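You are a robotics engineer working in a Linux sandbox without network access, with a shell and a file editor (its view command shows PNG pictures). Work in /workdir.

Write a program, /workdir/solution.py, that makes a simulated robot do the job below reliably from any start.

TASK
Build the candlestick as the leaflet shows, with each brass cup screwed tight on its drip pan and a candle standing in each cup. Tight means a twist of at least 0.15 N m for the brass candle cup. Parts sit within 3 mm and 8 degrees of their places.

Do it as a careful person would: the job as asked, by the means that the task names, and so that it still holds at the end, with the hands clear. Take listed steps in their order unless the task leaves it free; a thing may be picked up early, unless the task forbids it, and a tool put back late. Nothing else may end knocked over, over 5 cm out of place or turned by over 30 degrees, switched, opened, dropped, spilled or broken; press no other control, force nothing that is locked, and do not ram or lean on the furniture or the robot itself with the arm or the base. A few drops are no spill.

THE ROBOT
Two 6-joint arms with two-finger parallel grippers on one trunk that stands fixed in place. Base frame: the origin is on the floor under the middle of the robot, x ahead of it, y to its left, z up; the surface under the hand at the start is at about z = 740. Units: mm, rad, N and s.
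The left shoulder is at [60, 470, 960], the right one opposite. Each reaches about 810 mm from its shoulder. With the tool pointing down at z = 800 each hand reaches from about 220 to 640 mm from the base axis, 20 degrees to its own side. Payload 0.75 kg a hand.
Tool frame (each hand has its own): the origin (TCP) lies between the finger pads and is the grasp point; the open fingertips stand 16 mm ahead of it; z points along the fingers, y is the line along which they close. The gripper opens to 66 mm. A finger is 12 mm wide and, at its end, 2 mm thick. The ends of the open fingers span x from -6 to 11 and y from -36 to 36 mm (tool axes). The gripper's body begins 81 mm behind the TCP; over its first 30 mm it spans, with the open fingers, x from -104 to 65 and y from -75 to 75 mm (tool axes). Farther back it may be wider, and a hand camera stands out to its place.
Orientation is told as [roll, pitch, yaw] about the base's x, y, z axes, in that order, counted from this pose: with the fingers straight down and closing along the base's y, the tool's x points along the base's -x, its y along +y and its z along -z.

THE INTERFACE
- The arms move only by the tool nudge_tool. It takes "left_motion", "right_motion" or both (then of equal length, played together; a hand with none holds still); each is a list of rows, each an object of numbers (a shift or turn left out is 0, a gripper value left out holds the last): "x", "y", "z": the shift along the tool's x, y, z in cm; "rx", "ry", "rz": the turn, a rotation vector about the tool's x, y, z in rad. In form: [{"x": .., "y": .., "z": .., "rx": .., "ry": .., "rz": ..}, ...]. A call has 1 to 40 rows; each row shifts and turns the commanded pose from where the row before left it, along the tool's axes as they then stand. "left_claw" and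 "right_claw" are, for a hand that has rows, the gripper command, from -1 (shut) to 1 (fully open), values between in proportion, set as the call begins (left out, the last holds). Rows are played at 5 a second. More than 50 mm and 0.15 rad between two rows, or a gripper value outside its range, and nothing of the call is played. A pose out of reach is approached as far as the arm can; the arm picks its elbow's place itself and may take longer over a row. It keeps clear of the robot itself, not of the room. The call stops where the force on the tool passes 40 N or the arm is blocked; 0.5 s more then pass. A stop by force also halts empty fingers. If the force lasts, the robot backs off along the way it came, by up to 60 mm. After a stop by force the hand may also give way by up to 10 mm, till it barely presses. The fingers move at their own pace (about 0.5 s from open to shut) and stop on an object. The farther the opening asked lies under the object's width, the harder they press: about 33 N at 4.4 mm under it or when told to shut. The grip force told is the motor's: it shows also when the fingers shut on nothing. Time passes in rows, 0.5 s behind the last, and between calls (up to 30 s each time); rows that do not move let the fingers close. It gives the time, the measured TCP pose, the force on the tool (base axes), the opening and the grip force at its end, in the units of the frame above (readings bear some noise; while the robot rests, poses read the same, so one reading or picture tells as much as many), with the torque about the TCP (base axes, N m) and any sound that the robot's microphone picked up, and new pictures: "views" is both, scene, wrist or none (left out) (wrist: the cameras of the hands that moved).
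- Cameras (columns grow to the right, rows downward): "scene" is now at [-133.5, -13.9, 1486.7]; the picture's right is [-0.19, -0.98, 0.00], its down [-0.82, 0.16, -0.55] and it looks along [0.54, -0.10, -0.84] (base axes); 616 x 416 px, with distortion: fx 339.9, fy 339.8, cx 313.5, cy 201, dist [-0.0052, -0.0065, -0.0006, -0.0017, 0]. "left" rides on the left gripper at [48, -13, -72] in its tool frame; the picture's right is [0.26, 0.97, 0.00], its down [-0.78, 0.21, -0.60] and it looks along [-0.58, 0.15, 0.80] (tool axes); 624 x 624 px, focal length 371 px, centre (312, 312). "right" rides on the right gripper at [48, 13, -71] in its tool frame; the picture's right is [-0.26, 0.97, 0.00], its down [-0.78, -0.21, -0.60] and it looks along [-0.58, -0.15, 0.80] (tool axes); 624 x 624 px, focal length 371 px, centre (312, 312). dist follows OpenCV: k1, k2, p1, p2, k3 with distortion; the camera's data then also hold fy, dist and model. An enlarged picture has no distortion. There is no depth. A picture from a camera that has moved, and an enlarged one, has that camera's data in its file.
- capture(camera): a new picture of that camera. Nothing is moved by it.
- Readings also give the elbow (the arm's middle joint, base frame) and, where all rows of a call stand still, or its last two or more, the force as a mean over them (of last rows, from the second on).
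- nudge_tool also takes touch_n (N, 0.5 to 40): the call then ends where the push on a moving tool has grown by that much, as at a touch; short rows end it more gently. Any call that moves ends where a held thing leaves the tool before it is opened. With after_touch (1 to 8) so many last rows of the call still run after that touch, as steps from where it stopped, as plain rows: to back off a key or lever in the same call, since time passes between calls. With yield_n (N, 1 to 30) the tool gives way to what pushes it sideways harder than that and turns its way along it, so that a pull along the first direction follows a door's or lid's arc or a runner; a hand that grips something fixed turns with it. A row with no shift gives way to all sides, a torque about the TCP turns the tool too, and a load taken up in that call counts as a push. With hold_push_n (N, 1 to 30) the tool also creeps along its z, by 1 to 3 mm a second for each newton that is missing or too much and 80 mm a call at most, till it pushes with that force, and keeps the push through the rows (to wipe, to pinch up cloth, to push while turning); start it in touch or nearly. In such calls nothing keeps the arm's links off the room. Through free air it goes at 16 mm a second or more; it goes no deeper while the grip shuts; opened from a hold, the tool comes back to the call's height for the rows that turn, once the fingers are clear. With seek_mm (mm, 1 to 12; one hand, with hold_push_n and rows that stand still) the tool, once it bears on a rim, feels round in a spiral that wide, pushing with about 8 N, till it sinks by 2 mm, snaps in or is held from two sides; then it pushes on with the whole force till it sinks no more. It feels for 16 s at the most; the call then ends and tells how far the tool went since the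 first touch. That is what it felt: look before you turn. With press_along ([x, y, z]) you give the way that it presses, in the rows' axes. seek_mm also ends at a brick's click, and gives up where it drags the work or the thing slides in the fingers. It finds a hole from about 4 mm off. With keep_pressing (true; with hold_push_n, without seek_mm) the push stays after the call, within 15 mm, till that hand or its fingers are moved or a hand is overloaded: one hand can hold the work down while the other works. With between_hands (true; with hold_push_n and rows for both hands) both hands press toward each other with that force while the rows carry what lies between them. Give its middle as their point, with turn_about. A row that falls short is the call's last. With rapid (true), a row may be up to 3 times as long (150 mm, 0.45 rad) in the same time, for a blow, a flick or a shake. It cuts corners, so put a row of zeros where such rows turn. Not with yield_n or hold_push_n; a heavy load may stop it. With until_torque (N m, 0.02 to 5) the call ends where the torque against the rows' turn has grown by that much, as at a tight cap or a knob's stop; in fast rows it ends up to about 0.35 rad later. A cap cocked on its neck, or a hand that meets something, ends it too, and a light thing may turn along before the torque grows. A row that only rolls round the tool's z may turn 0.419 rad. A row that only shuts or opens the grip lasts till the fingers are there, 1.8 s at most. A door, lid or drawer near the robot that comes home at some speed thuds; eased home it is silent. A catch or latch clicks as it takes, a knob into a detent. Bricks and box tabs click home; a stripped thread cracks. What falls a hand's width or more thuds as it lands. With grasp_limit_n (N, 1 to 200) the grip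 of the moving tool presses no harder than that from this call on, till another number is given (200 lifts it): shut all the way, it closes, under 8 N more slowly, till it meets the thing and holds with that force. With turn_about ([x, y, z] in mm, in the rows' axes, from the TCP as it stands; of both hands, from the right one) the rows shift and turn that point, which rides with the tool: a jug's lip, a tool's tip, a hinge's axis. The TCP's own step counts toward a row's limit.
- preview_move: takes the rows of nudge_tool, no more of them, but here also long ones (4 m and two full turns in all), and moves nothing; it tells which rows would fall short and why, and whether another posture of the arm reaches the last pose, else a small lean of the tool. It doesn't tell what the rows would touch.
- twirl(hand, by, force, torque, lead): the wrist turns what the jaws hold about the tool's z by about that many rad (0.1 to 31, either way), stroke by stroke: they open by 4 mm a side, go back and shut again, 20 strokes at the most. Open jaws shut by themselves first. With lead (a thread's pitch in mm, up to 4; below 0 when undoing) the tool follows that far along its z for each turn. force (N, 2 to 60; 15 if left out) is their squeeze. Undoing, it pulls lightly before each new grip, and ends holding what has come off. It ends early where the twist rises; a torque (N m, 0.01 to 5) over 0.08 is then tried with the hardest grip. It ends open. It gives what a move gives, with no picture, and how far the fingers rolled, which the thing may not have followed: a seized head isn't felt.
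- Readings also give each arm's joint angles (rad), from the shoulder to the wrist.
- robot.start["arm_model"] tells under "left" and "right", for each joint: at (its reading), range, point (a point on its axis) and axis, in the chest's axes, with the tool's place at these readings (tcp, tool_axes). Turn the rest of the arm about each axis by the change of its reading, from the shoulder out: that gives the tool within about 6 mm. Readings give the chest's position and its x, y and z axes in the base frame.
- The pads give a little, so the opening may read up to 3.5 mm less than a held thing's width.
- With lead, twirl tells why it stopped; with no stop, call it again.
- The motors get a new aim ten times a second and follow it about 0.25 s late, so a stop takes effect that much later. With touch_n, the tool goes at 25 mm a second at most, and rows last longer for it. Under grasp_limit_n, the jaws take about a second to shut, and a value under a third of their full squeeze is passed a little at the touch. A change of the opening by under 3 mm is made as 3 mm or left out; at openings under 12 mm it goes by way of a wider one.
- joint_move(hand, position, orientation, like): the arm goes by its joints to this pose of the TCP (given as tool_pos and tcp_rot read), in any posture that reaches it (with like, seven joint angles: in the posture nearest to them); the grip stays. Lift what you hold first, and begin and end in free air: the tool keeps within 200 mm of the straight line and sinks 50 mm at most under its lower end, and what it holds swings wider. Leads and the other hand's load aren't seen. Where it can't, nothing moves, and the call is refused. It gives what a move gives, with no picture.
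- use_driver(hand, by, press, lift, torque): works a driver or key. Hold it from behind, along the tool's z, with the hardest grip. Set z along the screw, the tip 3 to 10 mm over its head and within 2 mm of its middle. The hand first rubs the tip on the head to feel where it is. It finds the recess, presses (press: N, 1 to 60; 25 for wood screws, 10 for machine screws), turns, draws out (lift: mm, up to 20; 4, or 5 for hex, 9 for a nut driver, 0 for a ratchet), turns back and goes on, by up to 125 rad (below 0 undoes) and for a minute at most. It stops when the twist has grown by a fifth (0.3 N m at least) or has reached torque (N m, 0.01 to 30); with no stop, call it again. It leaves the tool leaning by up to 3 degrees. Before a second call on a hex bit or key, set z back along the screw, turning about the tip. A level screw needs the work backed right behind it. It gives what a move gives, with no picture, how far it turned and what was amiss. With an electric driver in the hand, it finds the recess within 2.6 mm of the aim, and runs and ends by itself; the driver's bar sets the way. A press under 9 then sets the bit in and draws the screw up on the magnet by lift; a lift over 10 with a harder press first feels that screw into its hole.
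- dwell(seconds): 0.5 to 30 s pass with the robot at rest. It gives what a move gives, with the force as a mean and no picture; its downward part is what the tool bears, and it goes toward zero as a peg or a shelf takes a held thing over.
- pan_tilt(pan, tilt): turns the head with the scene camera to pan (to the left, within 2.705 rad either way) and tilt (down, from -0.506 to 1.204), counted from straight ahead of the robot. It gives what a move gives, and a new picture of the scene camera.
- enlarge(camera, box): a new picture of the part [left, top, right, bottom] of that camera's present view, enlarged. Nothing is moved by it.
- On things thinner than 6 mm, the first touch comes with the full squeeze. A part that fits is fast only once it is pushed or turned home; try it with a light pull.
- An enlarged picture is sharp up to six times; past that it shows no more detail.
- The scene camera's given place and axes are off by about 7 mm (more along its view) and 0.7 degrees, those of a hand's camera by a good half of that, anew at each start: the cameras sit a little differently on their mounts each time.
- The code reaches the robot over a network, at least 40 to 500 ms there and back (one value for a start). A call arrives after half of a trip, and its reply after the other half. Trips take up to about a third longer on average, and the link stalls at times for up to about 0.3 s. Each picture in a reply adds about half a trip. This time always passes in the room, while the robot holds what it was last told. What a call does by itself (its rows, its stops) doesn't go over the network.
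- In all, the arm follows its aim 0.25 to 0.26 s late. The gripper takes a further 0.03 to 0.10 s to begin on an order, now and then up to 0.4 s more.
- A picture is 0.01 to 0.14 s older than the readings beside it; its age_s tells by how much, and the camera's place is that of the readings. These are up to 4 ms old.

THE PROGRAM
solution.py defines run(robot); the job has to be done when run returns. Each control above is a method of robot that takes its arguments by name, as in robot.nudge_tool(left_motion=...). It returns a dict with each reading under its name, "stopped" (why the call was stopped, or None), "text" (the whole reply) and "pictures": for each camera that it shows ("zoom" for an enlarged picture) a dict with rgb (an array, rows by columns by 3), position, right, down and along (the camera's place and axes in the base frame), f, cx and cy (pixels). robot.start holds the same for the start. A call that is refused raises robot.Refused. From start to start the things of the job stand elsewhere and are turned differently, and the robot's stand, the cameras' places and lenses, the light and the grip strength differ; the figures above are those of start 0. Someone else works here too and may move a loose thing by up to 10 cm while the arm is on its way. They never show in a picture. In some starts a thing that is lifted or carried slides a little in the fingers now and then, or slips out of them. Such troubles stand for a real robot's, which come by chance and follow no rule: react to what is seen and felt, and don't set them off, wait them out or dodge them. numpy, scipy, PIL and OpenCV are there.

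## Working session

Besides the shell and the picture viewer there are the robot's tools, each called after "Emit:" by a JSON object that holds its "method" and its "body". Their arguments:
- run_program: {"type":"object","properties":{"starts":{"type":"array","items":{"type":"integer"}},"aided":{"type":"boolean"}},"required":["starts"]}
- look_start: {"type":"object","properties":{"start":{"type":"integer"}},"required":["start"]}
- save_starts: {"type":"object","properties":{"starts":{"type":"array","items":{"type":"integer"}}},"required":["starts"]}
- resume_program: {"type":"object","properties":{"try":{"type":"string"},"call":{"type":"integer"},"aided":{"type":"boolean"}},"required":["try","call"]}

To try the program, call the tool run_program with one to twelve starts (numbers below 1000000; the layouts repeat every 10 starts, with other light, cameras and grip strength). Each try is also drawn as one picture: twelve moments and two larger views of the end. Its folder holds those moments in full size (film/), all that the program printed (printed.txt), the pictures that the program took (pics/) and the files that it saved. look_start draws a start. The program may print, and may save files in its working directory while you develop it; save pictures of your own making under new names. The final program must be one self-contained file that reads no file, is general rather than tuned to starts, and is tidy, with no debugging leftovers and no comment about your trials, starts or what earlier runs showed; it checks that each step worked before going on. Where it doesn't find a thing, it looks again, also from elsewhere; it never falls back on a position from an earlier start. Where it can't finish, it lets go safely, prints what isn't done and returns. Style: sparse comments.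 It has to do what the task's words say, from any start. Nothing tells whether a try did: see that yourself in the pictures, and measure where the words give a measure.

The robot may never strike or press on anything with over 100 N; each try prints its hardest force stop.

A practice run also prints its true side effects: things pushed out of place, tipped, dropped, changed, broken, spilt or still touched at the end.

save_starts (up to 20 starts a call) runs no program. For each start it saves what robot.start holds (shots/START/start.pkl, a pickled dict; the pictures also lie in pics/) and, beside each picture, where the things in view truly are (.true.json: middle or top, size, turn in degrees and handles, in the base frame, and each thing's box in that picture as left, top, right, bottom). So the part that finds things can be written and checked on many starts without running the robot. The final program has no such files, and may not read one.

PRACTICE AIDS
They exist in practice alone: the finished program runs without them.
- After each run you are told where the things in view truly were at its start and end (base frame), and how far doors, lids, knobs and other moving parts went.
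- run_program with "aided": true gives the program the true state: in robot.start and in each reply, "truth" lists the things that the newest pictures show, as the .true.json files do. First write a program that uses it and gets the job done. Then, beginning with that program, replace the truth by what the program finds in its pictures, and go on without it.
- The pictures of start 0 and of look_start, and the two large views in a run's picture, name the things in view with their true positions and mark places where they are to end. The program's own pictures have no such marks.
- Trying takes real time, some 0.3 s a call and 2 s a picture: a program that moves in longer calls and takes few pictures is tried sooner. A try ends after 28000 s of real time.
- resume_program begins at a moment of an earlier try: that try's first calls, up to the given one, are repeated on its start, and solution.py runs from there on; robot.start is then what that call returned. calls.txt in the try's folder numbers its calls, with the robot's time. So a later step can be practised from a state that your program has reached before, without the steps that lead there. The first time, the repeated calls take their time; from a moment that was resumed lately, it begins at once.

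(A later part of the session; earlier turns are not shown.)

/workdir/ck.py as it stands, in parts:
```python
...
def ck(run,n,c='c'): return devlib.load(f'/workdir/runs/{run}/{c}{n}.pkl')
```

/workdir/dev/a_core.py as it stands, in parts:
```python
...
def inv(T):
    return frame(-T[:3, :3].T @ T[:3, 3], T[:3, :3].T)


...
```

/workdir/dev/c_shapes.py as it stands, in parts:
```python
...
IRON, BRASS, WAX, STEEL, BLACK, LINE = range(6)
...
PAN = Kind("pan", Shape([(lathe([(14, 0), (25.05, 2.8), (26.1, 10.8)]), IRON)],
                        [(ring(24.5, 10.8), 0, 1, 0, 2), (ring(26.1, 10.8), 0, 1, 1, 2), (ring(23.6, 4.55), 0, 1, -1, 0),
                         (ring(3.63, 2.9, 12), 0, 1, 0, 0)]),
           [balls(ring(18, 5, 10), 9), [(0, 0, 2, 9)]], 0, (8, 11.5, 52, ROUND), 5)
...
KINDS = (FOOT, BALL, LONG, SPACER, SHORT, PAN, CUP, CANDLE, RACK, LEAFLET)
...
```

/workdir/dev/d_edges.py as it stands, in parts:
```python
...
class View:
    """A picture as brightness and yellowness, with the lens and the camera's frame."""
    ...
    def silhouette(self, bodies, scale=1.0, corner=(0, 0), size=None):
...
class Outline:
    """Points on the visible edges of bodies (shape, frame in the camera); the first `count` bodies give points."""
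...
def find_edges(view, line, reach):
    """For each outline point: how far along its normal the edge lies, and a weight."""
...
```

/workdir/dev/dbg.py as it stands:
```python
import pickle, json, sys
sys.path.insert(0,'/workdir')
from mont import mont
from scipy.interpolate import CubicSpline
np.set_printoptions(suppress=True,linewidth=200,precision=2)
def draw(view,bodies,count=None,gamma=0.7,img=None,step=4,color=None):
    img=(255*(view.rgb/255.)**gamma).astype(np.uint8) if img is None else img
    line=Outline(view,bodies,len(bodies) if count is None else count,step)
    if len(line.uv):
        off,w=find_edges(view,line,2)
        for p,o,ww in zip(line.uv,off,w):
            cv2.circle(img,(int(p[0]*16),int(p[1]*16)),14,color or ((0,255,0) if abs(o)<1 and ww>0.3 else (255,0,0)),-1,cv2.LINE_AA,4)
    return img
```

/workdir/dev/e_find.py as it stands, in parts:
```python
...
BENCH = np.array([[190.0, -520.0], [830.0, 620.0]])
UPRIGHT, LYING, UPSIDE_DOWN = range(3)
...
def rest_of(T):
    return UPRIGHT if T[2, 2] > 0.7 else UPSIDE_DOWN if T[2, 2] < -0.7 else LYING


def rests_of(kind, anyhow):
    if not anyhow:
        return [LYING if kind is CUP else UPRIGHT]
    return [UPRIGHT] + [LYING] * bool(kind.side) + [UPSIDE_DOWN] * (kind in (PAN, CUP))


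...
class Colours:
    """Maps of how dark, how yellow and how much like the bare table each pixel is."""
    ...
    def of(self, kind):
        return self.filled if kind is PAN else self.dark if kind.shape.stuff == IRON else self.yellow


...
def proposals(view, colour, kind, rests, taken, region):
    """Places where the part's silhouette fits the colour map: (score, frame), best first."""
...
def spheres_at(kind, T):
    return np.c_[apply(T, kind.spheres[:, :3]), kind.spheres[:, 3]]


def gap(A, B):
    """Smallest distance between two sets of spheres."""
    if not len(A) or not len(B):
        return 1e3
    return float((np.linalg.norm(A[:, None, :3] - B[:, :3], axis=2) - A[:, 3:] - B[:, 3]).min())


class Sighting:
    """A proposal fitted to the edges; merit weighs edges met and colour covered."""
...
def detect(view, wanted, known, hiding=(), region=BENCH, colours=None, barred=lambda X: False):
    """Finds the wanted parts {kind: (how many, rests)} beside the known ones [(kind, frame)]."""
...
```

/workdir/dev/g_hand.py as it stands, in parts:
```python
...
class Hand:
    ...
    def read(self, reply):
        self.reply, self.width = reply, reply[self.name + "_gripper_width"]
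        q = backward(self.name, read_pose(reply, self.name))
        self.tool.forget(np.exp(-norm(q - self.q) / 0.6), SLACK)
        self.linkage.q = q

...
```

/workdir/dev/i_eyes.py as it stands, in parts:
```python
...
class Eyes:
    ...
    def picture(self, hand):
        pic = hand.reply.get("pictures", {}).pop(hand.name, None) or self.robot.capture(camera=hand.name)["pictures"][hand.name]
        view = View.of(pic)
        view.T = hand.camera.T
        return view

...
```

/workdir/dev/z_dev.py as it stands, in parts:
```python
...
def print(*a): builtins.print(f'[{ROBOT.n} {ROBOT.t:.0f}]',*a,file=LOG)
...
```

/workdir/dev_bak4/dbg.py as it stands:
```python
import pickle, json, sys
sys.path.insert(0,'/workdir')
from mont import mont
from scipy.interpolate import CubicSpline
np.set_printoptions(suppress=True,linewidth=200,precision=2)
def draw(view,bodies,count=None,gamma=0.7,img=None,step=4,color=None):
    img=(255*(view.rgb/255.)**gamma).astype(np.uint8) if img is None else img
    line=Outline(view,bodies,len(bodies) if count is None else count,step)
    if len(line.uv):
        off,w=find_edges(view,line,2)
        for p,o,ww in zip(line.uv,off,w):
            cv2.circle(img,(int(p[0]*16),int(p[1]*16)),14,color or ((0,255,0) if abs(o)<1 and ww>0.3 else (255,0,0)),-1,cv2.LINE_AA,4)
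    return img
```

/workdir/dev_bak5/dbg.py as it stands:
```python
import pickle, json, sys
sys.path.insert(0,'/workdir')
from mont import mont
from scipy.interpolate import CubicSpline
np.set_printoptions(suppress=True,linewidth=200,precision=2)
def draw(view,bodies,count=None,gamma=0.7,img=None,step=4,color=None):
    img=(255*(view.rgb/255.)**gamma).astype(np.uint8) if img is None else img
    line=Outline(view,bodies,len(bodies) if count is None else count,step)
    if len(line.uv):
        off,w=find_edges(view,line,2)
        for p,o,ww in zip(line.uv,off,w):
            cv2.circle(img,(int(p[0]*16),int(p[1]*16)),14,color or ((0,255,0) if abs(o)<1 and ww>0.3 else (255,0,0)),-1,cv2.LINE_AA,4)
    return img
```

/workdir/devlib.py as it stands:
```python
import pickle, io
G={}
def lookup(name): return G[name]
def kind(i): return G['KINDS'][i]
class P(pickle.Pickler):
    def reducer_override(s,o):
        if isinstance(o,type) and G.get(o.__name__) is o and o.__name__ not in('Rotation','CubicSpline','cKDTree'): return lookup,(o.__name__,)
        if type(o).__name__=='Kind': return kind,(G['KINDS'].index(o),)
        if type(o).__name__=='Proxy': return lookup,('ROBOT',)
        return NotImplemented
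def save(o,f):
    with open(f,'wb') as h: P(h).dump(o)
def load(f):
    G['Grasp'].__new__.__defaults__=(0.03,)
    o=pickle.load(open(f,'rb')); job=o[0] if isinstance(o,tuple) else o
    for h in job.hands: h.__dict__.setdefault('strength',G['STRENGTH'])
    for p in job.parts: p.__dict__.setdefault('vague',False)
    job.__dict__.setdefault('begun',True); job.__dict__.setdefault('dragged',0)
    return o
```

```bash
cd /workdir; cat dev/c_shapes.py; cat x5.py x6.py; cat mock.py; cat mk.sh
```

```text
# ---------------------------------------------------------------- shapes of the parts

IRON, BRASS, WAX, STEEL, BLACK, LINE = range(6)


def ring(r, z, n=32, x=0.0, phase=0.0):
    a = phase + np.arange(n) * 2 * np.pi / n
    return np.stack([x + r * np.cos(a), r * np.sin(a), np.full(n, float(z))], 1)


def square(side, z):
    return ring(side / np.sqrt(2), z, 4, phase=np.pi / 4)


def lathe(profile, n=32, x=0.0):
    return np.vstack([ring(r, z, n, x) for r, z in profile])


def grid(xs, ys, zs):
    return np.array([(x, y, z) for x in xs for y in ys for z in zs], float)


def balls(centres, r):
    return np.c_[centres, np.full(len(centres), float(r))]


def column(r, low, high, x=0.0):
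    return balls([(x, 0, z) for z in np.linspace(low, high, int((high - low) / r) + 2)], r)


class Shape:
    """Convex pieces (points, stuff) and inner outlines (points, piece, side they show on, near or far half, pixels per mm needed)."""

    def __init__(self, pieces, loops=(), roughness=0.1):
        self.V = np.vstack([p[0] for p in list(pieces) + list(loops)])
        ends = np.cumsum([0] + [len(p[0]) for p in list(pieces) + list(loops)])
        spans = list(zip(ends[:-1], ends[1:]))
        self.pieces = [(a, b, p[1]) for (a, b), p in zip(spans, pieces)]
        self.loops = [(a, b) + tuple(p[1:]) for (a, b), p in zip(spans[len(pieces):], loops)]
        self.middle = (self.V.min(0) + self.V.max(0)) / 2
        self.radius = float(np.linalg.norm(self.V - self.middle, axis=1).max())
        self.stuff, self.roughness = pieces[0][1], roughness


class Kind:
    """A kind of part: its shape, spheres that cover it, its turn symmetry (0: round) and where the fingers take it.

    grip is (height on the axis, how far ahead of the TCP that point lies, width, turns of the closing line in degrees).
    """

    def __init__(self, name, shape, spheres, symmetry, grip, count=1, side=None, mass=0.03):
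        self.name, self.shape, self.spheres, self.symmetry = name, shape, np.vstack(spheres), symmetry
        self.grip, self.count, self.side, self.mass = grip, count, side, mass
        self.height = float(shape.V[:, 2].max())


def stud(top, length, x=0.0):
    return lathe([(2.89, top - length), (2.89, top - 1.0), (2.09, top)], 12, x), STEEL


def arm_kind(name, low, high, reach, seat, top, path, grip):
    """The origin is under the hub; the path is the middle line of one strap."""
    pieces = [(lathe([(10.5, 0), (12.9, 2.36), (12.9, high - low - 1.6), (11.3, high - low)], 24), IRON)]
    path = np.array(path) - [0, low]
    k = np.r_[0, np.cumsum(np.linalg.norm(np.diff(path, axis=0), axis=1) ** 0.5)]
    line = CubicSpline(k, path, bc_type="natural")(np.linspace(0, k[-1], 13))
    along = np.gradient(line, axis=0, edge_order=2)
    across = along[:, ::-1] * [-1, 1] / np.linalg.norm(along, axis=1)[:, None]
    seat, top = seat - low, top - low
    spheres = [column(13.5, 7, high - low - 7)]
    for s in (1, -1):
        cuts = [[[s * q[0], y, q[1]] for q in (p + 2.24 * n, p - 2.24 * n) for y in (-7.8, 7.8)] for p, n in zip(line, across)]
        pieces += [(np.array(a + b), IRON) for a, b in zip(cuts, cuts[1:])]
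        pieces += [(lathe([(7.8, seat - 7.1), (11.9, seat - 3.1), (11.9, seat)], 24, s * reach), IRON), stud(top, top - seat, s * reach)]
        spheres += [balls(np.c_[s * line[1:, 0], np.zeros(12), line[1:, 1]], 8.5),
                    [(s * reach, 0, seat - 5, 12), (s * reach, 0, top - 5, 5)]]
    kind = Kind(name, Shape(pieces, [(square(10.84, high - low), 0, 1, 0, 0)]), spheres, 2, grip, side=8.0, mass=0.29)
    kind.reach, kind.seat, kind.hub, kind.stud = reach, seat, high - low, top - seat
    return kind


ROUND = range(0, 360, 15)
POST_TOP, POST_SQUARE, POST_BASE, POST_SIDE = 157.4, 138.0, 22.0, 9.63
FOOT = Kind("foot", Shape([(lathe([(63.2, 0), (62.7, 6.9), (45, 14.0), (25, 19.9), (12, POST_BASE)], 48), IRON),
                           (np.vstack([square(POST_SIDE, POST_BASE), square(POST_SIDE, POST_SQUARE), square(5.62, 143.1)]), IRON),
                           stud(POST_TOP, 14.3)]),
            [balls(ring(50, -2, 20), 14.5), balls(ring(28, -2, 8), 22), [(0, 0, 0, 24)], column(7, 26, 151)],
            4, (70, 0, 9.6, range(0, 360, 90)))
BALL = Kind("ball", Shape([(lathe([(14.3, 0), (17.1, 5), (19.3, 10), (20.2, 15), (20.8, 20), (20.2, 25), (19.6, 30),
                                   (16.3, 37.4), (7.7, 40)]), IRON)], [(square(10.8, 40), 0, 1, 0, 0)]),
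            [[(0, 0, 20, 22)]], 4, (20, 10, 41, ROUND), side=20.6, mass=0.29)
SPACER = Kind("spacer", Shape([(lathe(zip((11, 12.5, 13.1, 13.3, 13.5, 13.3, 13.1, 12.5, 11), np.linspace(0, 34, 9)), 8), BRASS)],
                              [(square(10.85, 34), 0, 1, 0, 0)]),
              [column(14, 8, 26)], 4, (18, 6, 25, np.arange(22.5, 360, 45)), side=12.4, mass=0.11)
LONG = arm_kind("long arm", 30.04, 46.6, 117.9, 44.55, 57.4, [(10, 38.6), (25, 36), (45, 21.6), (65, 7.5), (85, 2.7), (105.3, 9),
                                                              (114.7, 22), (118, 39)], (8.5, 9, 25.8, (0, 180)))
SHORT = arm_kind("short arm", 22.04, 54.6, 81.9, 34.7, 47.2, [(10, 30.9), (20, 28.2), (34, 15), (47, 5.1), (60, 1.9), (75.7, 9),
                                                              (80.4, 19), (82.2, 30)], (24, 8, 25.8, ROUND))
PAN = Kind("pan", Shape([(lathe([(14, 0), (25.05, 2.8), (26.1, 10.8)]), IRON)],
                        [(ring(24.5, 10.8), 0, 1, 0, 2), (ring(26.1, 10.8), 0, 1, 1, 2), (ring(23.6, 4.55), 0, 1, -1, 0),
                         (ring(3.63, 2.9, 12), 0, 1, 0, 0)]),
           [balls(ring(18, 5, 10), 9), [(0, 0, 2, 9)]], 0, (8, 11.5, 52, ROUND), 5)
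CUP = Kind("cup", Shape([(lathe([(10.3, 0), (10.3, 6.9)], 24), BRASS), (lathe([(10.3, 6.9), (13.1, 11.9), (13.3, 34.4)], 24), BRASS)],
                        [(ring(12, 34.4, 24), 1, 1, 0, 0), (ring(13.3, 34.4, 24), 1, 1, 1, 2)]),
           [column(14, 9, 26)], 0, (24, 6.5, 26.5, ROUND), 5, side=13.3)
CANDLE = Kind("candle", Shape([(lathe([(9, 0), (10.4, 4), (10.4, 71.9), (4.1, 78.9)], 24), WAX)], [(ring(10.4, 71.9, 24), 0, 1, 1, 0)]),
              [column(11, 8, 72), [(0, 0, 82, 4)]], 0, (58, 2, 20.8, ROUND), 5, side=10.4)
RACK = Kind("rack", Shape([(grid(np.clip((x - 24, x + 24), -114.5, 114.5), (-17.8, 17.8), (0, 20)), WAX) for x in range(-96, 97, 48)]
                          + [(grid((s * 114.5, s * 136.5), (-12, 12), (0, 3)), IRON) for s in (1, -1)],
                          [(ring(11.2, 20, 16, 48 * (k - 2)), k, 1, 0, 0) for k in range(5)], roughness=1.2),
            [balls(grid(np.linspace(-108.5, 108.5, 21), (-11.8, 11.8), (5, 14)), 6), balls(grid(np.linspace(-108.5, 108.5, 15), [0], [14]), 6),
             balls(grid((-131, -120, 120, 131), (-6, 6), [-1]), 7)], 2, None)
LEAFLET = Kind("leaflet", Shape([(grid((0, 2), (-210, 210), (1, 297)) @ rot_y(np.pi / 6).T, STEEL)], roughness=2.0),
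               [balls(grid([27], range(-200, 201, 25), range(10, 290, 25)) @ rot_y(np.pi / 6).T, 30)], 1, None)
KINDS = (FOOT, BALL, LONG, SPACER, SHORT, PAN, CUP, CANDLE, RACK, LEAFLET)


def section(z, back, front, inner, outer):
    return [[x, y, z] for x in (back, front) for y in (inner, outer)]


def jaws(width, *sections):
    return Shape([(np.array(sum(piece, [])) * [1, s, 1] + [0, s * width / 2, 0], BLACK) for s in (1, -1) for piece in sections])


def blades(width):
    return jaws(width, (section(16, -5, 5, -0.05, 1.5), [[-23.7, 4.9, -38], [14.8, 4.9, -38], [16.3, 23.5, -38], [-23.7, 23.5, -38]]))


def roots(width):
    return jaws(width, (section(-36, -23, 15, 4.5, 24), section(-40, -24.5, 18, 4.5, 27), section(-47, -26.5, 21, 4.5, 30),
                        section(-54, -29, 21, 5, 31), section(-60, -31, 17, 5, 32)),
                (section(-60, -31, 17, 5, 32), section(-78, -31, 15, 5, 32)))
exec(open('ck.py').read())
import glob
np.set_printoptions(precision=0)
for d in sorted(glob.glob('runs/027_*')+glob.glob('runs/031_*')):
    M=np.loadtxt(d+'/moves.txt'); out=[]
    for i,r in enumerate(M):
        h=HANDS[int(r[0])]; q0,q,u,g=r[15:39].reshape(4,6)
        w=links(h,u)[1]; gp=max(w[0]-160,w[2]-845)
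        if gp<105: out.append((int(gp),i,w.round().astype(int).tolist()))
    print(d[5:],len(out),sorted(out)[:3])
exec(open('ck.py').read())
import pickle,glob
ims=[]
for d in sorted(glob.glob('runs/027_*')+glob.glob('runs/031_*')):
    f=sorted(glob.glob(f'{d}/s*.pkl'),key=lambda f:int(f.split('/s')[-1][:-4]))[0]
    rgb,ff,c,T=pickle.load(open(f,'rb')); v=View(rgb,ff,*c,T); col=Colours(v)
    found=detect(v,{k:(k.count,rests_of(k,False)) for k in KINDS[:-1]},[],colours=col)
    known=[(s.kind,s.T) for s in found if s.merit>0.72 or s.kind is not PAN]
    bodies=[(k.shape,inv(v.T)@T) for k,T in known]
    ps=[P for _,P in proposals(v,col.of(PAN),PAN,[UPRIGHT],v.silhouette(bodies).astype(np.float32),BENCH) if all(gap(spheres_at(PAN,P),spheres_at(*k))>-7 for k in known)]
    ss=sorted([Sighting(v,col,PAN,P,bodies) for P in ps[:8]],key=lambda s:-s.merit)[:2]
    print(d[5:],[(s.T[:2,3].round().tolist(),'%.2f sh%.2f seen%.2f'%(s.merit,s.fit.share,s.seen)) for s in ss])
    if sum(k is PAN for k,_ in known)<5:
      for s in ss:
        line=Outline(v,[(PAN.shape,s.fit.T)],1,2.5); off,w=find_edges(v,line,2)
        c0=np.maximum(v.project(s.T[:3,3]).astype(int)-45,0); im=cv2.resize(rgb[c0[1]:c0[1]+90,c0[0]:c0[0]+90],(225,225),interpolation=cv2.INTER_CUBIC)
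        im=(255*(im/255.)**0.6).astype(np.uint8)
        for q,o,ww in zip(line.uv,off,w): cv2.circle(im,tuple(((q-c0+.5)*2.5).astype(int)),1,(0,255,0) if abs(o)<1 and ww>.3 else (255,0,0),-1)
        cv2.putText(im,'%s %.2f'%(d[-2:],s.merit),(5,20),0,.6,(0,0,255),2); ims.append(im)
ims+=[np.zeros_like(ims[0])]*(-len(ims)%6)
cv2.imwrite('m.png',np.vstack([np.hstack(ims[i:i+6]) for i in range(0,len(ims),6)])[...,::-1])
exec(open('/workdir/load.py').read())
import time, traceback, os
class R: pass
def follow(self,path,pace=1.0,opening=None,look=False,free=True):
    self.robot.t+=len(self.timed(path,pace))*0.2+1.1; self.linkage.q=np.array(path[-1])
    self.robot.worst=min(self.robot.worst,leeway(np.array(path)).min())
    if opening is not None: self.width=opening
Hand.follow=follow
def grip(self,opening,look=False):
    self.width=opening or self.robot.want; self.robot.t+=1.5; return self.width
Hand.grip=grip
def step(self,dq,look=False): self.linkage.q=self.q+dq; self.robot.t+=1.3
Hand.step=step
def sink(self,point,target,*a,**k): self.linkage.q=self.solve(shifted(self.T,target-apply(self.T,point))); self.robot.t+=4; return True
Hand.sink=sink
def topview(job,text=''):
    img=np.full((330,570,3),255,np.uint8); P=lambda s:(int((620-s[1])/2),int((830-s[0])/2))
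    for s in job.ground.spheres: cv2.circle(img,P(s),int(s[3]/2),(200,)*3 if s[3]<20 else (255,200,200),-1)
    if job.site is not None:
        for s in job.planned_spheres(job.site,CANDLE): cv2.circle(img,P(s),int(s[3]/2),(200,255,200),-1)
    for p in job.parts:
        if p.known:
            for s in p.spheres: cv2.circle(img,P(s),max(1,int(s[3]/2)),{LEAFLET:(255,200,200),RACK:(90,140,190),CANDLE:(0,200,255),CUP:(0,90,200) if rest_of(p.T) else (200,0,200),SPACER:(0,140,140)}.get(p.kind,(60,60,60)),-1)
    cv2.putText(img,text,(3,15),0,.5,(0,0,0)); return img
class Mock(Job):
    def look(self,hand,*s):
        f=R(); f.believed=True; f.points=99; self.fits={p:f for p in self.parts}; return True
    def look_for(self,hand,part): return True
    def check_candlestick(self): pass
    def pick(self,hand,part,grasp):
        self.robot.want=grasp.width; G=part.T@grasp.G; self.note=f"{hand.name[0]}:{part.kind.name[:3]}{'~' if rest_of(part.T) else ''}{'!' if grasp.opening<grasp.width+13 else ''}({np.degrees(np.arccos(np.clip(-G[2,2],-1,1))):.0f}"
        o=overload(hand,G,grasp); self.note+=f'S{o:.0f}' if o else ''
        return super().pick(hand,part,grasp)
    def rehearse(self,*a,**k):
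        t=time.process_time(); c=super().rehearse(*a,**k); self.reh.append(f"{c:.0f}/{time.process_time()-t:.0f}s"); return c
    def let_go(self,hand,opening=None):
        self.log.append(self.note+f">{np.degrees(np.arccos(np.clip(-hand.T[2,2],-1,1))):.0f})"); return super().let_go(hand,opening)
    def screw_on(self,hand,slot,spin): self.robot.t+=90; self.fit_on(hand,slot,spin)
    def settle(self,*a): self.log[-1]+='*'; super().settle(*a)
    def search(self): raise Trouble('search')
    def survey(self): pass
def make(s,shift=None):
    r=R(); r.start=pickle.load(open(f'/workdir/shots/{s}/start.pkl','rb')); r.t=0; r.worst=9
    job=Mock(r); job.log=[]; job.reh=[]
    d=pickle.load(open(f'/workdir/runs/006_start{s}/survey.pkl','rb')); v=View.stitched(d['tiles'][1:],1100)
    det=pickle.load(open(f'/workdir/det/det{s}.pkl','rb')); tf=[t for t in d['truth'] if 'foot' in t['name']][0]['centre']
    off=(np.array(tf)-[T for n,T in det if n=='foot'][0][:3,3])*(1,1,0)+(0 if shift is None else shift); v.T=shifted(v.T,off)
    job.scene=Node(job.belief,None,v.T,np.eye(6))
    for n,T in det: next(p for p in job.parts if p.kind.name==n and not p.known).lay(shifted(T,off),1,.01)
    job.wide=View.of(d['tiles'][0]); job.belief.P[job.scene.at,job.scene.at]=np.eye(6)*1e-8; job.map_ground(v,Colours(v))
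    for h in job.hands: h.linkage.q=h.solve(job.parking(h)); job.parked.add(h.name)
    return job
if __name__=='__main__':
    ims=[]
    for a in sys.argv[1:]:
        s=int(a); rng=np.random.default_rng(s); job=make(s%10,None if s<10 else rng.normal(0,10,3)*(1,1,0)); t0=time.time(); mid=None
        if s>=10:
            for h in job.hands: h.linkage.bias=rng.normal(0,1,9)*[.018,.004,.006,.05,.025,.045,4,4,2]
        try:
            job.choose_site(); first=topview(job,a)
            for i in range(70):
                if not job.step(): break
                if mid is None and job.slots[0].done: mid=topview(job)
            res='OK' if i<69 else 'LOOP'
        except Trouble as e: res='FAIL '+str(e); first=first if job.site is not None else topview(job,a)
        print(s,res,len(job.log),'site',job.site[:2,3].round() if job.site is not None else None,f'cpu {time.time()-t0:.0f} sim {job.robot.t:.0f} lee {job.robot.worst:.2f}',' '.join(job.reh),flush=True)
        if os.environ.get('V') or res!='OK': print('   ',' '.join(job.log))
        ims.append(np.hstack([first,topview(job) if mid is None else mid,topview(job)]))
    cv2.imwrite(os.environ.get('O','m.png'),np.vstack(ims[:5]))
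export OMP_NUM_THREADS=1 OPENBLAS_NUM_THREADS=1
(O=mock_a.png timeout 570 python3 mock.py $1 > mock_a.txt 2>&1 & O=mock_b.png timeout 570 python3 mock.py $2 > mock_b.txt 2>&1; wait); cat mock_a.txt mock_b.txt
```

```bash
cd /workdir; grep -anE "Trying|Stopping|While|Not done|PEER|adopt|PICK.*pan" runs/031_start28/log.txt | cut -c1-150 | head -50; grep -a -A3 "PICK.*pan" runs/031_start28/log.txt | grep look | cut -c1-170 | head -12; cat ck.py load.py
```

```text
1:[9 7]   adopt: unknown ['leaflet']
38:[33 121] PICK right pan rest 0 [412.   26.9 745.4] open 66 tilt 10 q [ 0.9 -0.3  0.6  0.2  1.1  2.4]
70:[85 225]   adopt: unknown []
230:[396 780] PICK left pan rest 0 [308.2 161.6 745.4] open 66 tilt 28 q [-0.7 -0.6  1.4 -0.4  1.2 -0.5]
245:[421 827] PICK right pan rest 0 [ 474.4 -430.3  745.4] open 66 tilt 0 q [ 0.1 -0.8  1.6  0.1  0.8  0.6]
260:[449 875] PICK left pan rest 0 [491.8 170.  745.4] open 66 tilt 20 q [-0.5 -0.4  0.8 -0.3  1.4 -0.9]
275:[475 921] PICK left pan rest 0 [409.1 153.2 745.4] open 66 tilt 0 q [-0.7 -0.7  1.4 -0.   0.9 -2. ]
290:[500 958] PICK left pan rest 0 [603.7 479.1 745.4] open 66 tilt 10 q [-0.  -0.4  0.7  0.1  1.3  1. ]
292:[501 964]   adopt: unknown ['pan']
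293:[501 964] Trying again: the pan is not where it was.
296:[508 968]   adopt: unknown []
297:[508 968] PICK left pan rest 0 [599.9 479.  745.4] open 66 tilt 0 q [ 0.  -0.5  1.  -0.   1.1 -1.8]
299:[509 978]   adopt: unknown ['pan']
300:[509 978] Trying again: the pan is not where it was.
303:[516 983]   adopt: unknown ['pan']
304:[516 983] PEER [599.9 479.  745.4] (0,)
306:[517 991]   adopt: unknown ['pan']
307:[517 991] PEER [599.9 479.  745.4] (1.2,)
309:[518 995]   adopt: unknown ['pan']
310:[518 995] PEER [347.4 -26.1 818.6] (-1.2,)
312:[520 1002]   adopt: unknown ['pan']
313:[520 1002] PEER [347.4 -26.1 818.6] (1.2,)
315:[521 1007]   adopt: unknown ['pan']
316:[521 1007] PEER [ 620. -330.  740.] (0,)
318:[522 1012]   adopt: unknown ['pan']
319:[522 1012] PEER [ 620. -110.  740.] (0,)
321:[523 1015]   adopt: unknown ['pan']
322:[523 1015] PEER [620. 110. 740.] (0,)
324:[525 1022]   adopt: unknown ['pan']
325:[525 1022] PEER [620. 330. 740.] (0,)
327:[526 1025]   adopt: unknown ['pan']
328:[526 1025] PEER [ 460. -330.  740.] (0,)
330:[528 1030]   adopt: unknown ['pan']
331:[528 1030] PEER [ 460. -110.  740.] (0,)
333:[529 1033]   adopt: unknown ['pan']
334:[529 1033] PEER [460. 110. 740.] (0,)
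336:[531 1040]   adopt: unknown ['pan']
337:[531 1040] PEER [460. 330. 740.] (0,)
339:[532 1042]   adopt: unknown ['pan']
340:[532 1042] PEER [ 300. -330.  740.] (0,)
342:[534 1047]   adopt: unknown ['pan']
343:[534 1047] PEER [ 300. -110.  740.] (0,)
345:[535 1050]   adopt: unknown ['pan']
346:[535 1050] PEER [300. 110. 740.] (0,)
348:[537 1056]   adopt: unknown ['pan']
349:[537 1056] PEER [300. 330. 740.] (0,)
351:[538 1059]   adopt: unknown ['pan']
352:[538 1059] Trying again: the pan is not found.
355:[545 1061]   adopt: unknown ['pan']
356:[545 1061] PEER [600.  479.1 745.4] (0,)
[35 132]   look r pan0.86/233 d[ 0.9 -1.2  0.2] r[ 0.2 -0.1  0. ] e[ 1.8 -2.2  0.4] lon0.73 foo0.87 cup0.96 can1.00 rac0.00! cup0.79
[397 788]   look l pan0.78/218 d[-0.2  0.1  0.2] r[0. 0. 0.] e[ 3.2 -1.4  0.4] pan0.87
[423 834]   look r pan0.73/200 d[ 0.  -0.   0.1] r[-0. -0.  0.] e[-0.5 -2.3  0.4] rac0.94
[451 883]   look l pan0.75/204 d[-0.1 -0.1  0.1] r[ 0.  0. -0.] e[ 2.8 -3.   0.4] pan0.79 cup0.82
[476 925]   look l pan0.78/211 d[0.  0.1 0.2] r[0. 0. 0.] e[ 3.1 -2.8  0.4]
[501 964]   look l pan0.03!/7 d[ 0.  0. -0.] r[-0. -0.  0.]
[509 978]   look l pan0.08!/22 d[ 0. -0.  0.] r[0. 0. 0.]
exec(open('/workdir/load.py').read())
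import devlib
devlib.G=globals(); ROBOT=None
np.set_printoptions(suppress=True,linewidth=200,precision=2)
def ck(run,n,c='c'): return devlib.load(f'/workdir/runs/{run}/{c}{n}.pkl')
import glob
for f in sorted(glob.glob('/workdir/dev/[a-z]_*.py')):
    if 'c_old' not in f and 'z_' not in f: exec(compile(open(f).read(),f,'exec'))
exec(open('/workdir/dev/dbg.py').read())
```

```bash
cd /workdir; sed -n 1,243p dev/d_edges.py | grep -n "def \|class " ; sed -n '/^class Outline/,/^def fit_edges/p' dev/d_edges.py
```

```text
4:class View:
7:    def __init__(self, rgb, f, cx, cy, T):
13:    def of(cls, pic):
19:    def stitched(cls, pics, f):
30:    def layers(self):
36:    def pixel(self, P):
39:    def project(self, X):
42:    def ray(self, uv):
46:    def on_plane(self, uv, z):
50:    def inside(self, uv, rim=3):
53:    def silhouette(self, bodies, scale=1.0, corner=(0, 0), size=None):
63:    def sample(self, uv, image=None):
70:class Outline:
73:    def __init__(self, view, bodies, count, step=5.0, margin=2.0):
117:        def label_at(offset):
143:def edge_strength(inner, outer, stuff):
155:def best_shift(view, line, reach):
169:def find_edges(view, line, reach):
187:def edge_rows(view, line, frames):
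199:class Fit:
202:    def __init__(self, T, H, v, count, points):
207:def fit_edges(view, group, T, prior, hiding=(), search=0.0, reaches=(7, 5, 3, 2.5, 2)):
211:    def outline(T):
242:def spread(*sigmas):
class Outline:
    """Points on the visible edges of bodies (shape, frame in the camera); the first `count` bodies give points."""

    def __init__(self, view, bodies, count, step=5.0, margin=2.0):
        polygons, halves = [], {}
        for k, (shape, T) in enumerate(bodies):
            P = apply(T, shape.V)
            uv = view.pixel(P)
            first = len(polygons)
            for a, b, stuff in shape.pieces:
                ok = P[a:b, 2].min() > 5 or stuff == BLACK
                hull = a + cv2.convexHull(uv[a:b].astype(np.float32), returnPoints=False)[:, 0]
                polygons.append((k, hull, uv[hull], stuff, norm(P[a:b].mean(0)), -1, ok))
            eye = inv(T)[:3, 3]
            for a, b, piece, side, half, finest in shape.loops if k < count else ():
                middle = shape.V[a:b].mean(0)
                sight = eye - middle
                if side * sight[2] > 0.25 * norm(sight) and polygons[first + piece][6] and view.f > finest * norm(sight):
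                    loop = np.arange(a, b)
                    if cv2.contourArea(uv[loop].astype(np.float32), True) < 0:
                        loop = loop[::-1]
                    halves[len(polygons)] = half * (shape.V[loop] - middle) @ sight >= 0
                    polygons.append((k, loop, uv[loop], LINE, 0.0, first + piece, True))
        self.label = np.full((view.h, view.w), -1, np.int16)
        for i in sorted(range(len(polygons)), key=lambda i: -polygons[i][4]):
            if polygons[i][5] < 0 and polygons[i][6]:
                corners = np.round(np.clip(polygons[i][2], -9000, 9000) * 8).astype(np.int32)
                cv2.fillConvexPoly(self.label, corners, i, cv2.LINE_8, 3)
        rows = []
        for i, (k, index, uv, stuff, _, host, ok) in enumerate(polygons):
            if k >= count or not ok:
                continue
            side = np.roll(uv, -1, 0) - uv
            size = np.maximum(np.hypot(*side.T), 1e-6)
            arc = np.r_[0, np.cumsum(size)]
            s = np.arange(step / 2, min(arc[-1], 4000), step)
            j = np.searchsorted(arc, s) - 1
            if i in halves:
                s, j = s[halves[i][j]], j[halves[i][j]]
            mix = (s - arc[j]) / size[j]
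            rows.append(np.c_[uv[j] + side[j] * mix[:, None], side[j, 1] / size[j], -side[j, 0] / size[j],
                              index[j], np.roll(index, -1)[j], mix, np.full((len(s), 4), (k, stuff, i, host))])
        rows = np.vstack(rows) if rows else np.zeros((0, 11))
        rows = rows[view.inside(rows[:, :2], margin + 3)]
        stuffs = np.array([p[3] for p in polygons] + [-1])
        owners = np.array([p[0] for p in polygons] + [-1])

        def label_at(offset):
            at = np.round(rows[:, :2] + offset * rows[:, 2:4]).astype(int)
            return self.label[at[:, 1], at[:, 0]]

        inner, outer, rim = label_at(-1.5), label_at(margin), label_at(0.9)
        body, stuff, piece, host = rows[:, 7:].T.astype(int)
        shown = (owners[inner] == body) & (stuffs[inner] == stuff) & (label_at(0) >= 0)
        behind = np.array([p[4] for p in polygons] + [1e9])
        dark = np.isin(stuffs, (IRON, BLACK))
        clear = lambda j: (j < 0) | ((behind[j] > behind[piece]) & (stuffs[j] != stuff) & ~(dark[j] & dark[piece]))
        keep = np.where(host < 0, shown & clear(outer) & (clear(rim) | (rim == piece)), (inner == host) & (outer == host))
        if bodies[0][0].stuff == IRON and len(rows):
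            light, yellow = view.sample(rows[:, :2] - 2 * rows[:, 2:4]).T
            keep &= yellow < 0.55 * (light + 10)
        rows = rows[keep]
        self.owner = owners
        self.uv, self.normal = rows[:, :2], rows[:, 2:4]
        self.a, self.b, self.mix = rows[:, 4].astype(int), rows[:, 5].astype(int), rows[:, 6:7]
        self.body, self.stuff = rows[:, 7].astype(int), rows[:, 8].astype(int)
        self.X = np.zeros((len(rows), 3))
        for k in range(count):
            m = self.body == k
            V = bodies[k][0].V
            self.X[m] = V[self.a[m]] * (1 - self.mix[m]) + V[self.b[m]] * self.mix[m]


def edge_strength(inner, outer, stuff):
    """How well the step from the inner to the outer colour suits an edge of that stuff."""
    level = 0.5 * (inner[..., 0] + outer[..., 0]) + 25
    light = (outer[..., 0] - inner[..., 0]) / level
    yellow = (inner[..., 1] - outer[..., 1]) / level
    stuff = stuff.reshape((-1,) + (1,) * (light.ndim - 1))
    dark = np.hypot(np.maximum(light, -0.35 * light), 0.8 * np.minimum(yellow, 0))
    gold = np.hypot(np.maximum(yellow, 0), 0.35 * light)
    return np.where((stuff == BRASS) | (stuff == WAX), gold,
                    np.where((stuff == LINE) | (stuff == STEEL), np.hypot(light, 0.7 * yellow), dark))


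def best_shift(view, line, reach):
    """The shift of the whole outline, in pixels, that puts it on edges, and how well it does."""
    pick = np.unique(np.linspace(0, len(line.uv) - 1, 140).astype(int))
    stride = max(1.5, reach / 20)
    grid = np.arange(-reach, reach + 0.1, stride)
    shifts = np.stack(np.meshgrid(grid, grid), -1).reshape(-1, 2)
    shifts = shifts[np.hypot(*shifts.T) <= reach]
    at = line.uv[pick, None] + shifts
    off = line.normal[pick, None] * max(1.5, 0.8 * stride)
    strength = edge_strength(view.sample(at - off), view.sample(at + off), line.stuff[pick])
    score = (strength / (strength + 0.15) * view.inside(at)).mean(0) * (1 - 0.12 * (shifts ** 2).sum(1) / reach ** 2)
    return shifts[np.argmax(score)], float(score.max())


def find_edges(view, line, reach):
    """For each outline point: how far along its normal the edge lies, and a weight."""
    steps = np.arange(-int(reach) - 2, int(reach) + 3)
    at = line.uv[:, None] + line.normal[:, None] * steps[:, None]
    side = line.normal[:, None, ::-1] * [-1.3, 1.3]
    strip = (view.sample(at - side) + view.sample(at) + view.sample(at + side)) / 3
    strength = edge_strength(strip[:, :-2], strip[:, 2:], line.stuff)
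    slope = np.linalg.norm((strip[:, 2:] - strip[:, :-2]) * np.float32([1, 0.7]), axis=2)
    peak = (slope[:, 1:-1] >= slope[:, :-2]) & (slope[:, 1:-1] >= slope[:, 2:])
    merit = strength[:, 1:-1] / (strength[:, 1:-1] + 0.25) * peak * np.exp(-0.5 * (steps[2:-2] / (0.7 * reach)) ** 2)
    j = merit.argmax(1) + 1
    i = np.arange(len(j))
    before, here, after = slope[i, j - 1], slope[i, j], slope[i, j + 1]
    offset = steps[j + 1] + np.clip(0.5 * (before - after) / np.minimum(before - 2 * here + after, -1e-6), -0.5, 0.5)
    weight = np.clip((strength[i, j] - 0.035) / 0.12, 0, 1) * peak[i, j - 1]
    return offset, weight


def edge_rows(view, line, frames):
    """Change of each point's normal offset with a small move (shift, turn) of its body in its own axes."""
    J = np.zeros((len(line.uv), 6))
    for k, T in enumerate(frames):
        m = line.body == k
        P = apply(T, line.X[m])
        n = line.normal[m]
        g = view.f / P[:, 2:] * np.c_[n, -(n * P[:, :2]).sum(1) / P[:, 2]] @ T[:3, :3]
        J[m] = np.c_[g, np.cross(line.X[m], g)]
    return J


class Fit:
    """Frame T of a rigid group in the camera; H and v say what the edges alone tell about a small move from it."""

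    def __init__(self, T, H, v, count, points):
        self.T, self.H, self.v, self.count, self.points = T, H, v, count, points
        self.share, self.believed = count / max(points, 1), False


def fit_edges(view, group, T, prior, hiding=(), search=0.0, reaches=(7, 5, 3, 2.5, 2)):
```

```bash
cd /workdir; cat > x7.py <<'E'
exec(open('ck.py').read())
import pickle,glob
for d in sorted(glob.glob('runs/027_*')+glob.glob('runs/031_*')):
    f=sorted(glob.glob(f'{d}/s*.pkl'),key=lambda f:int(f.split('/s')[-1][:-4]))[0]
    rgb,ff,c,T=pickle.load(open(f,'rb')); v=View(rgb,ff,*c,T); col=Colours(v)
    found=detect(v,{k:(k.count,rests_of(k,False)) for k in KINDS[:-1]},[],colours=col)
    known=[(s.kind,s.T) for s in found if s.merit>0.72 or s.kind is not PAN]
    bodies=[(k.shape,inv(v.T)@T) for k,T in known]
    ps=[P for _,P in proposals(v,col.of(PAN),PAN,[UPRIGHT],v.silhouette(bodies).astype(np.float32),BENCH) if all(gap(spheres_at(PAN,P),spheres_at(*k))>-7 for k in known)]
    ss=sorted([Sighting(v,col,PAN,P,bodies) for P in ps[:8]],key=lambda s:-s.merit)[:3]
    def hole(s):
        line=Outline(v,[(PAN.shape,s.fit.T)],1,2.5); w=find_edges(v,line,2)[1][np.hypot(*line.X[:,:2].T)<5]
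        return w.mean() if len(w) else -1
    print(d[-2:],'good',' '.join('%.2f'%hole(s) for s in found if s.kind is PAN and s.merit>0.72),'|',' '.join('(%d,%d) m%.2f h%.2f'%(*s.T[:2,3],s.merit,hole(s)) for s in ss))
E
time python3 x7.py
```

```text
10 good 0.97 0.89 0.97 1.00 | (355,292) m0.61 h1.00 (826,75) m0.49 h1.00 (767,53) m0.42 h0.79
11 good 0.97 1.00 0.92 0.86 | (333,450) m0.51 h0.80 (646,171) m0.49 h0.52 (846,151) m0.33 h0.49
12 good 0.97 0.86 0.90 0.91 0.90 | (752,219) m0.43 h1.00 (584,666) m0.33 h1.00 (698,192) m0.33 h0.63
13 good 0.96 0.88 0.94 0.90 0.95 | (634,566) m0.58 h0.00 (796,99) m0.44 h0.60 (754,93) m0.44 h0.54
14 good 1.00 0.92 1.00 0.92 | (288,177) m0.67 h0.82 (603,602) m0.56 h0.00 (567,573) m0.45 h0.44
15 good 0.93 0.96 0.99 1.00 0.91 | (569,643) m0.46 h0.56 (780,286) m0.42 h1.00 (731,274) m0.36 h0.64
16 good 0.87 0.95 0.95 0.95 0.88 | (758,164) m0.40 h1.00 (557,643) m0.39 h0.45 (858,-11) m0.36 h0.93
17 good 0.91 0.96 0.94 0.82 0.93 | (864,-11) m0.51 h0.86 (542,637) m0.44 h0.44 (713,140) m0.42 h0.48
18 good 0.89 1.00 0.98 0.88 | (412,241) m0.71 h0.82 (599,482) m0.57 h0.00 (693,-22) m0.47 h0.51
19 good 0.84 0.92 0.90 1.00 | (329,253) m0.62 h0.92 (804,37) m0.46 h1.00 (594,480) m0.44 h0.50
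20 good 0.88 0.99 0.85 1.00 | (355,295) m0.61 h0.93 (575,507) m0.44 h0.46 (818,81) m0.37 h1.00
21 good 0.93 0.89 0.95 0.97 | (333,426) m0.59 h0.96 (642,145) m0.49 h0.40 (542,638) m0.43 h0.56
22 good 0.96 1.00 0.84 0.91 0.97 | (744,206) m0.46 h1.00 (574,654) m0.43 h0.56 (691,178) m0.34 h0.66
23 good 0.92 0.86 0.94 0.93 0.98 | (616,550) m0.49 h0.62 (768,105) m0.44 h0.63 (820,125) m0.43 h-1.00
24 good 0.98 0.88 0.93 0.96 | (282,166) m0.66 h0.90 (589,580) m0.57 h0.00 (555,553) m0.46 h0.44
25 good 1.00 0.98 0.92 1.00 1.00 | (552,656) m0.42 h0.45 (717,286) m0.40 h0.44 (761,300) m0.40 h0.71
26 good 0.91 0.98 1.00 0.90 0.77 | (576,655) m0.42 h0.58 (780,171) m0.34 h1.00 (726,145) m0.29 h0.61
27 good 0.83 1.00 0.90 1.00 0.86 | (556,658) m0.41 h0.44 (775,175) m0.40 h1.00 (722,149) m0.36 h0.68
28 good 0.99 0.93 0.90 0.87 | (588,474) m0.58 h0.00 (404,237) m0.51 h0.67 (679,-27) m0.44 h0.38
29 good 1.00 0.86 1.00 0.95 0.88 | (592,469) m0.59 h0.00 (703,-3) m0.43 h0.61 (558,446) m0.42 h0.50
real	4m34.692s
user	4m32.129s
sys	0m0.467s
```

```bash
cd /workdir; cat > x8.py <<'E'
exec(open('ck.py').read())
for n in (518,520,526,528,530,531,533,535,537):
    try: job,hand,_=ck('031_start28',n,'k')
    except Exception as e: print(n,'no'); continue
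    view=job.picture(hand); col=Colours(view); camera=inv(view.T)
    known=[(p.kind,p.T) for p in job.parts if p.known]
    bodies=[(k.shape,camera@T) for k,T in known]+[b for b in job.bodies(hand.camera) if b[0].stuff==BLACK]
    ps=[P for _,P in proposals(view,col.of(PAN),PAN,[UPRIGHT,UPSIDE_DOWN],view.silhouette(bodies).astype(np.float32),BENCH) if all(gap(spheres_at(PAN,P),spheres_at(*k))>-7 for k in known)]
    ss=sorted([Sighting(view,col,PAN,P,bodies) for P in ps[:10]],key=lambda s:-s.merit)[:3]
    def hole(s):
        line=Outline(view,[(PAN.shape,s.fit.T)],1,2.5); w=find_edges(view,line,2)[1][np.hypot(*line.X[:,:2].T)<5]
        return w.mean() if len(w) else -1
    print(n,hand.T[:3,3].round(),' '.join('(%d,%d) r%d m%.2f s%.2f f%.2f h%.2f'%(*s.T[:2,3],rest_of(s.T),s.merit,s.fit.share,s.fill,hole(s)) for s in ss))
E
time python3 x8.py; ls runs/031_start28/ | grep -E "^o(53[0-9]|52[0-9])"
```

```text
518 [572. 407. 960.] (565,458) r2 m0.45 s0.53 f0.79 h-1.00 (565,456) r0 m0.38 s0.38 f0.79 h0.00 (566,472) r0 m0.28 s0.28 f0.74 h0.00
520 [262.  -8. 963.] (720,-525) r2 m0.25 s0.38 f0.69 h-1.00 (708,-521) r0 m0.20 s0.31 f0.80 h0.39 (216,-56) r2 m0.14 s0.17 f0.93 h-1.00
526 [537. 351. 960.] (575,470) r2 m0.72 s0.84 f0.99 h-1.00 (575,470) r2 m0.69 s0.81 f0.99 h-1.00 (573,468) r0 m0.57 s0.57 f0.99 h0.00
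528 [ 383. -354.  962.] (469,-525) r2 m0.15 s0.18 f0.91 h-1.00 (472,-524) r0 m0.14 s0.14 f0.84 h0.00 (346,-525) r2 m0.08 s0.17 f0.41 h-1.00
530 no
531 [394. 155. 963.] (418,241) r2 m0.74 s0.94 f0.97 h-1.00 (417,240) r0 m0.61 s0.66 f0.96 h0.79 (396,247) r0 m0.10 s0.11 f0.63 h0.34
533 no
535 [ 254. -178.  958.] (417,243) r2 m0.68 s0.80 f0.96 h-1.00 (567,462) r2 m0.66 s0.77 f0.98 h-1.00 (614,550) r0 m0.65 s0.65 f0.81 h0.00
537 [250. 173. 963.] (415,239) r0 m0.74 s0.74 f0.97 h0.81 (418,239) r2 m0.70 s0.82 f0.97 h-1.00 (448,-519) r0 m0.28 s0.28 f0.88 h0.00
o520.jpg
o521.jpg
o522.jpg
o523.jpg
o525.jpg
o526.jpg
o528.jpg
o529.jpg
o531.jpg
o532.jpg
o534.jpg
o535.jpg
o537.jpg
o538.jpg
real	0m2.897s
user	0m2.916s
sys	0m0.086s
```

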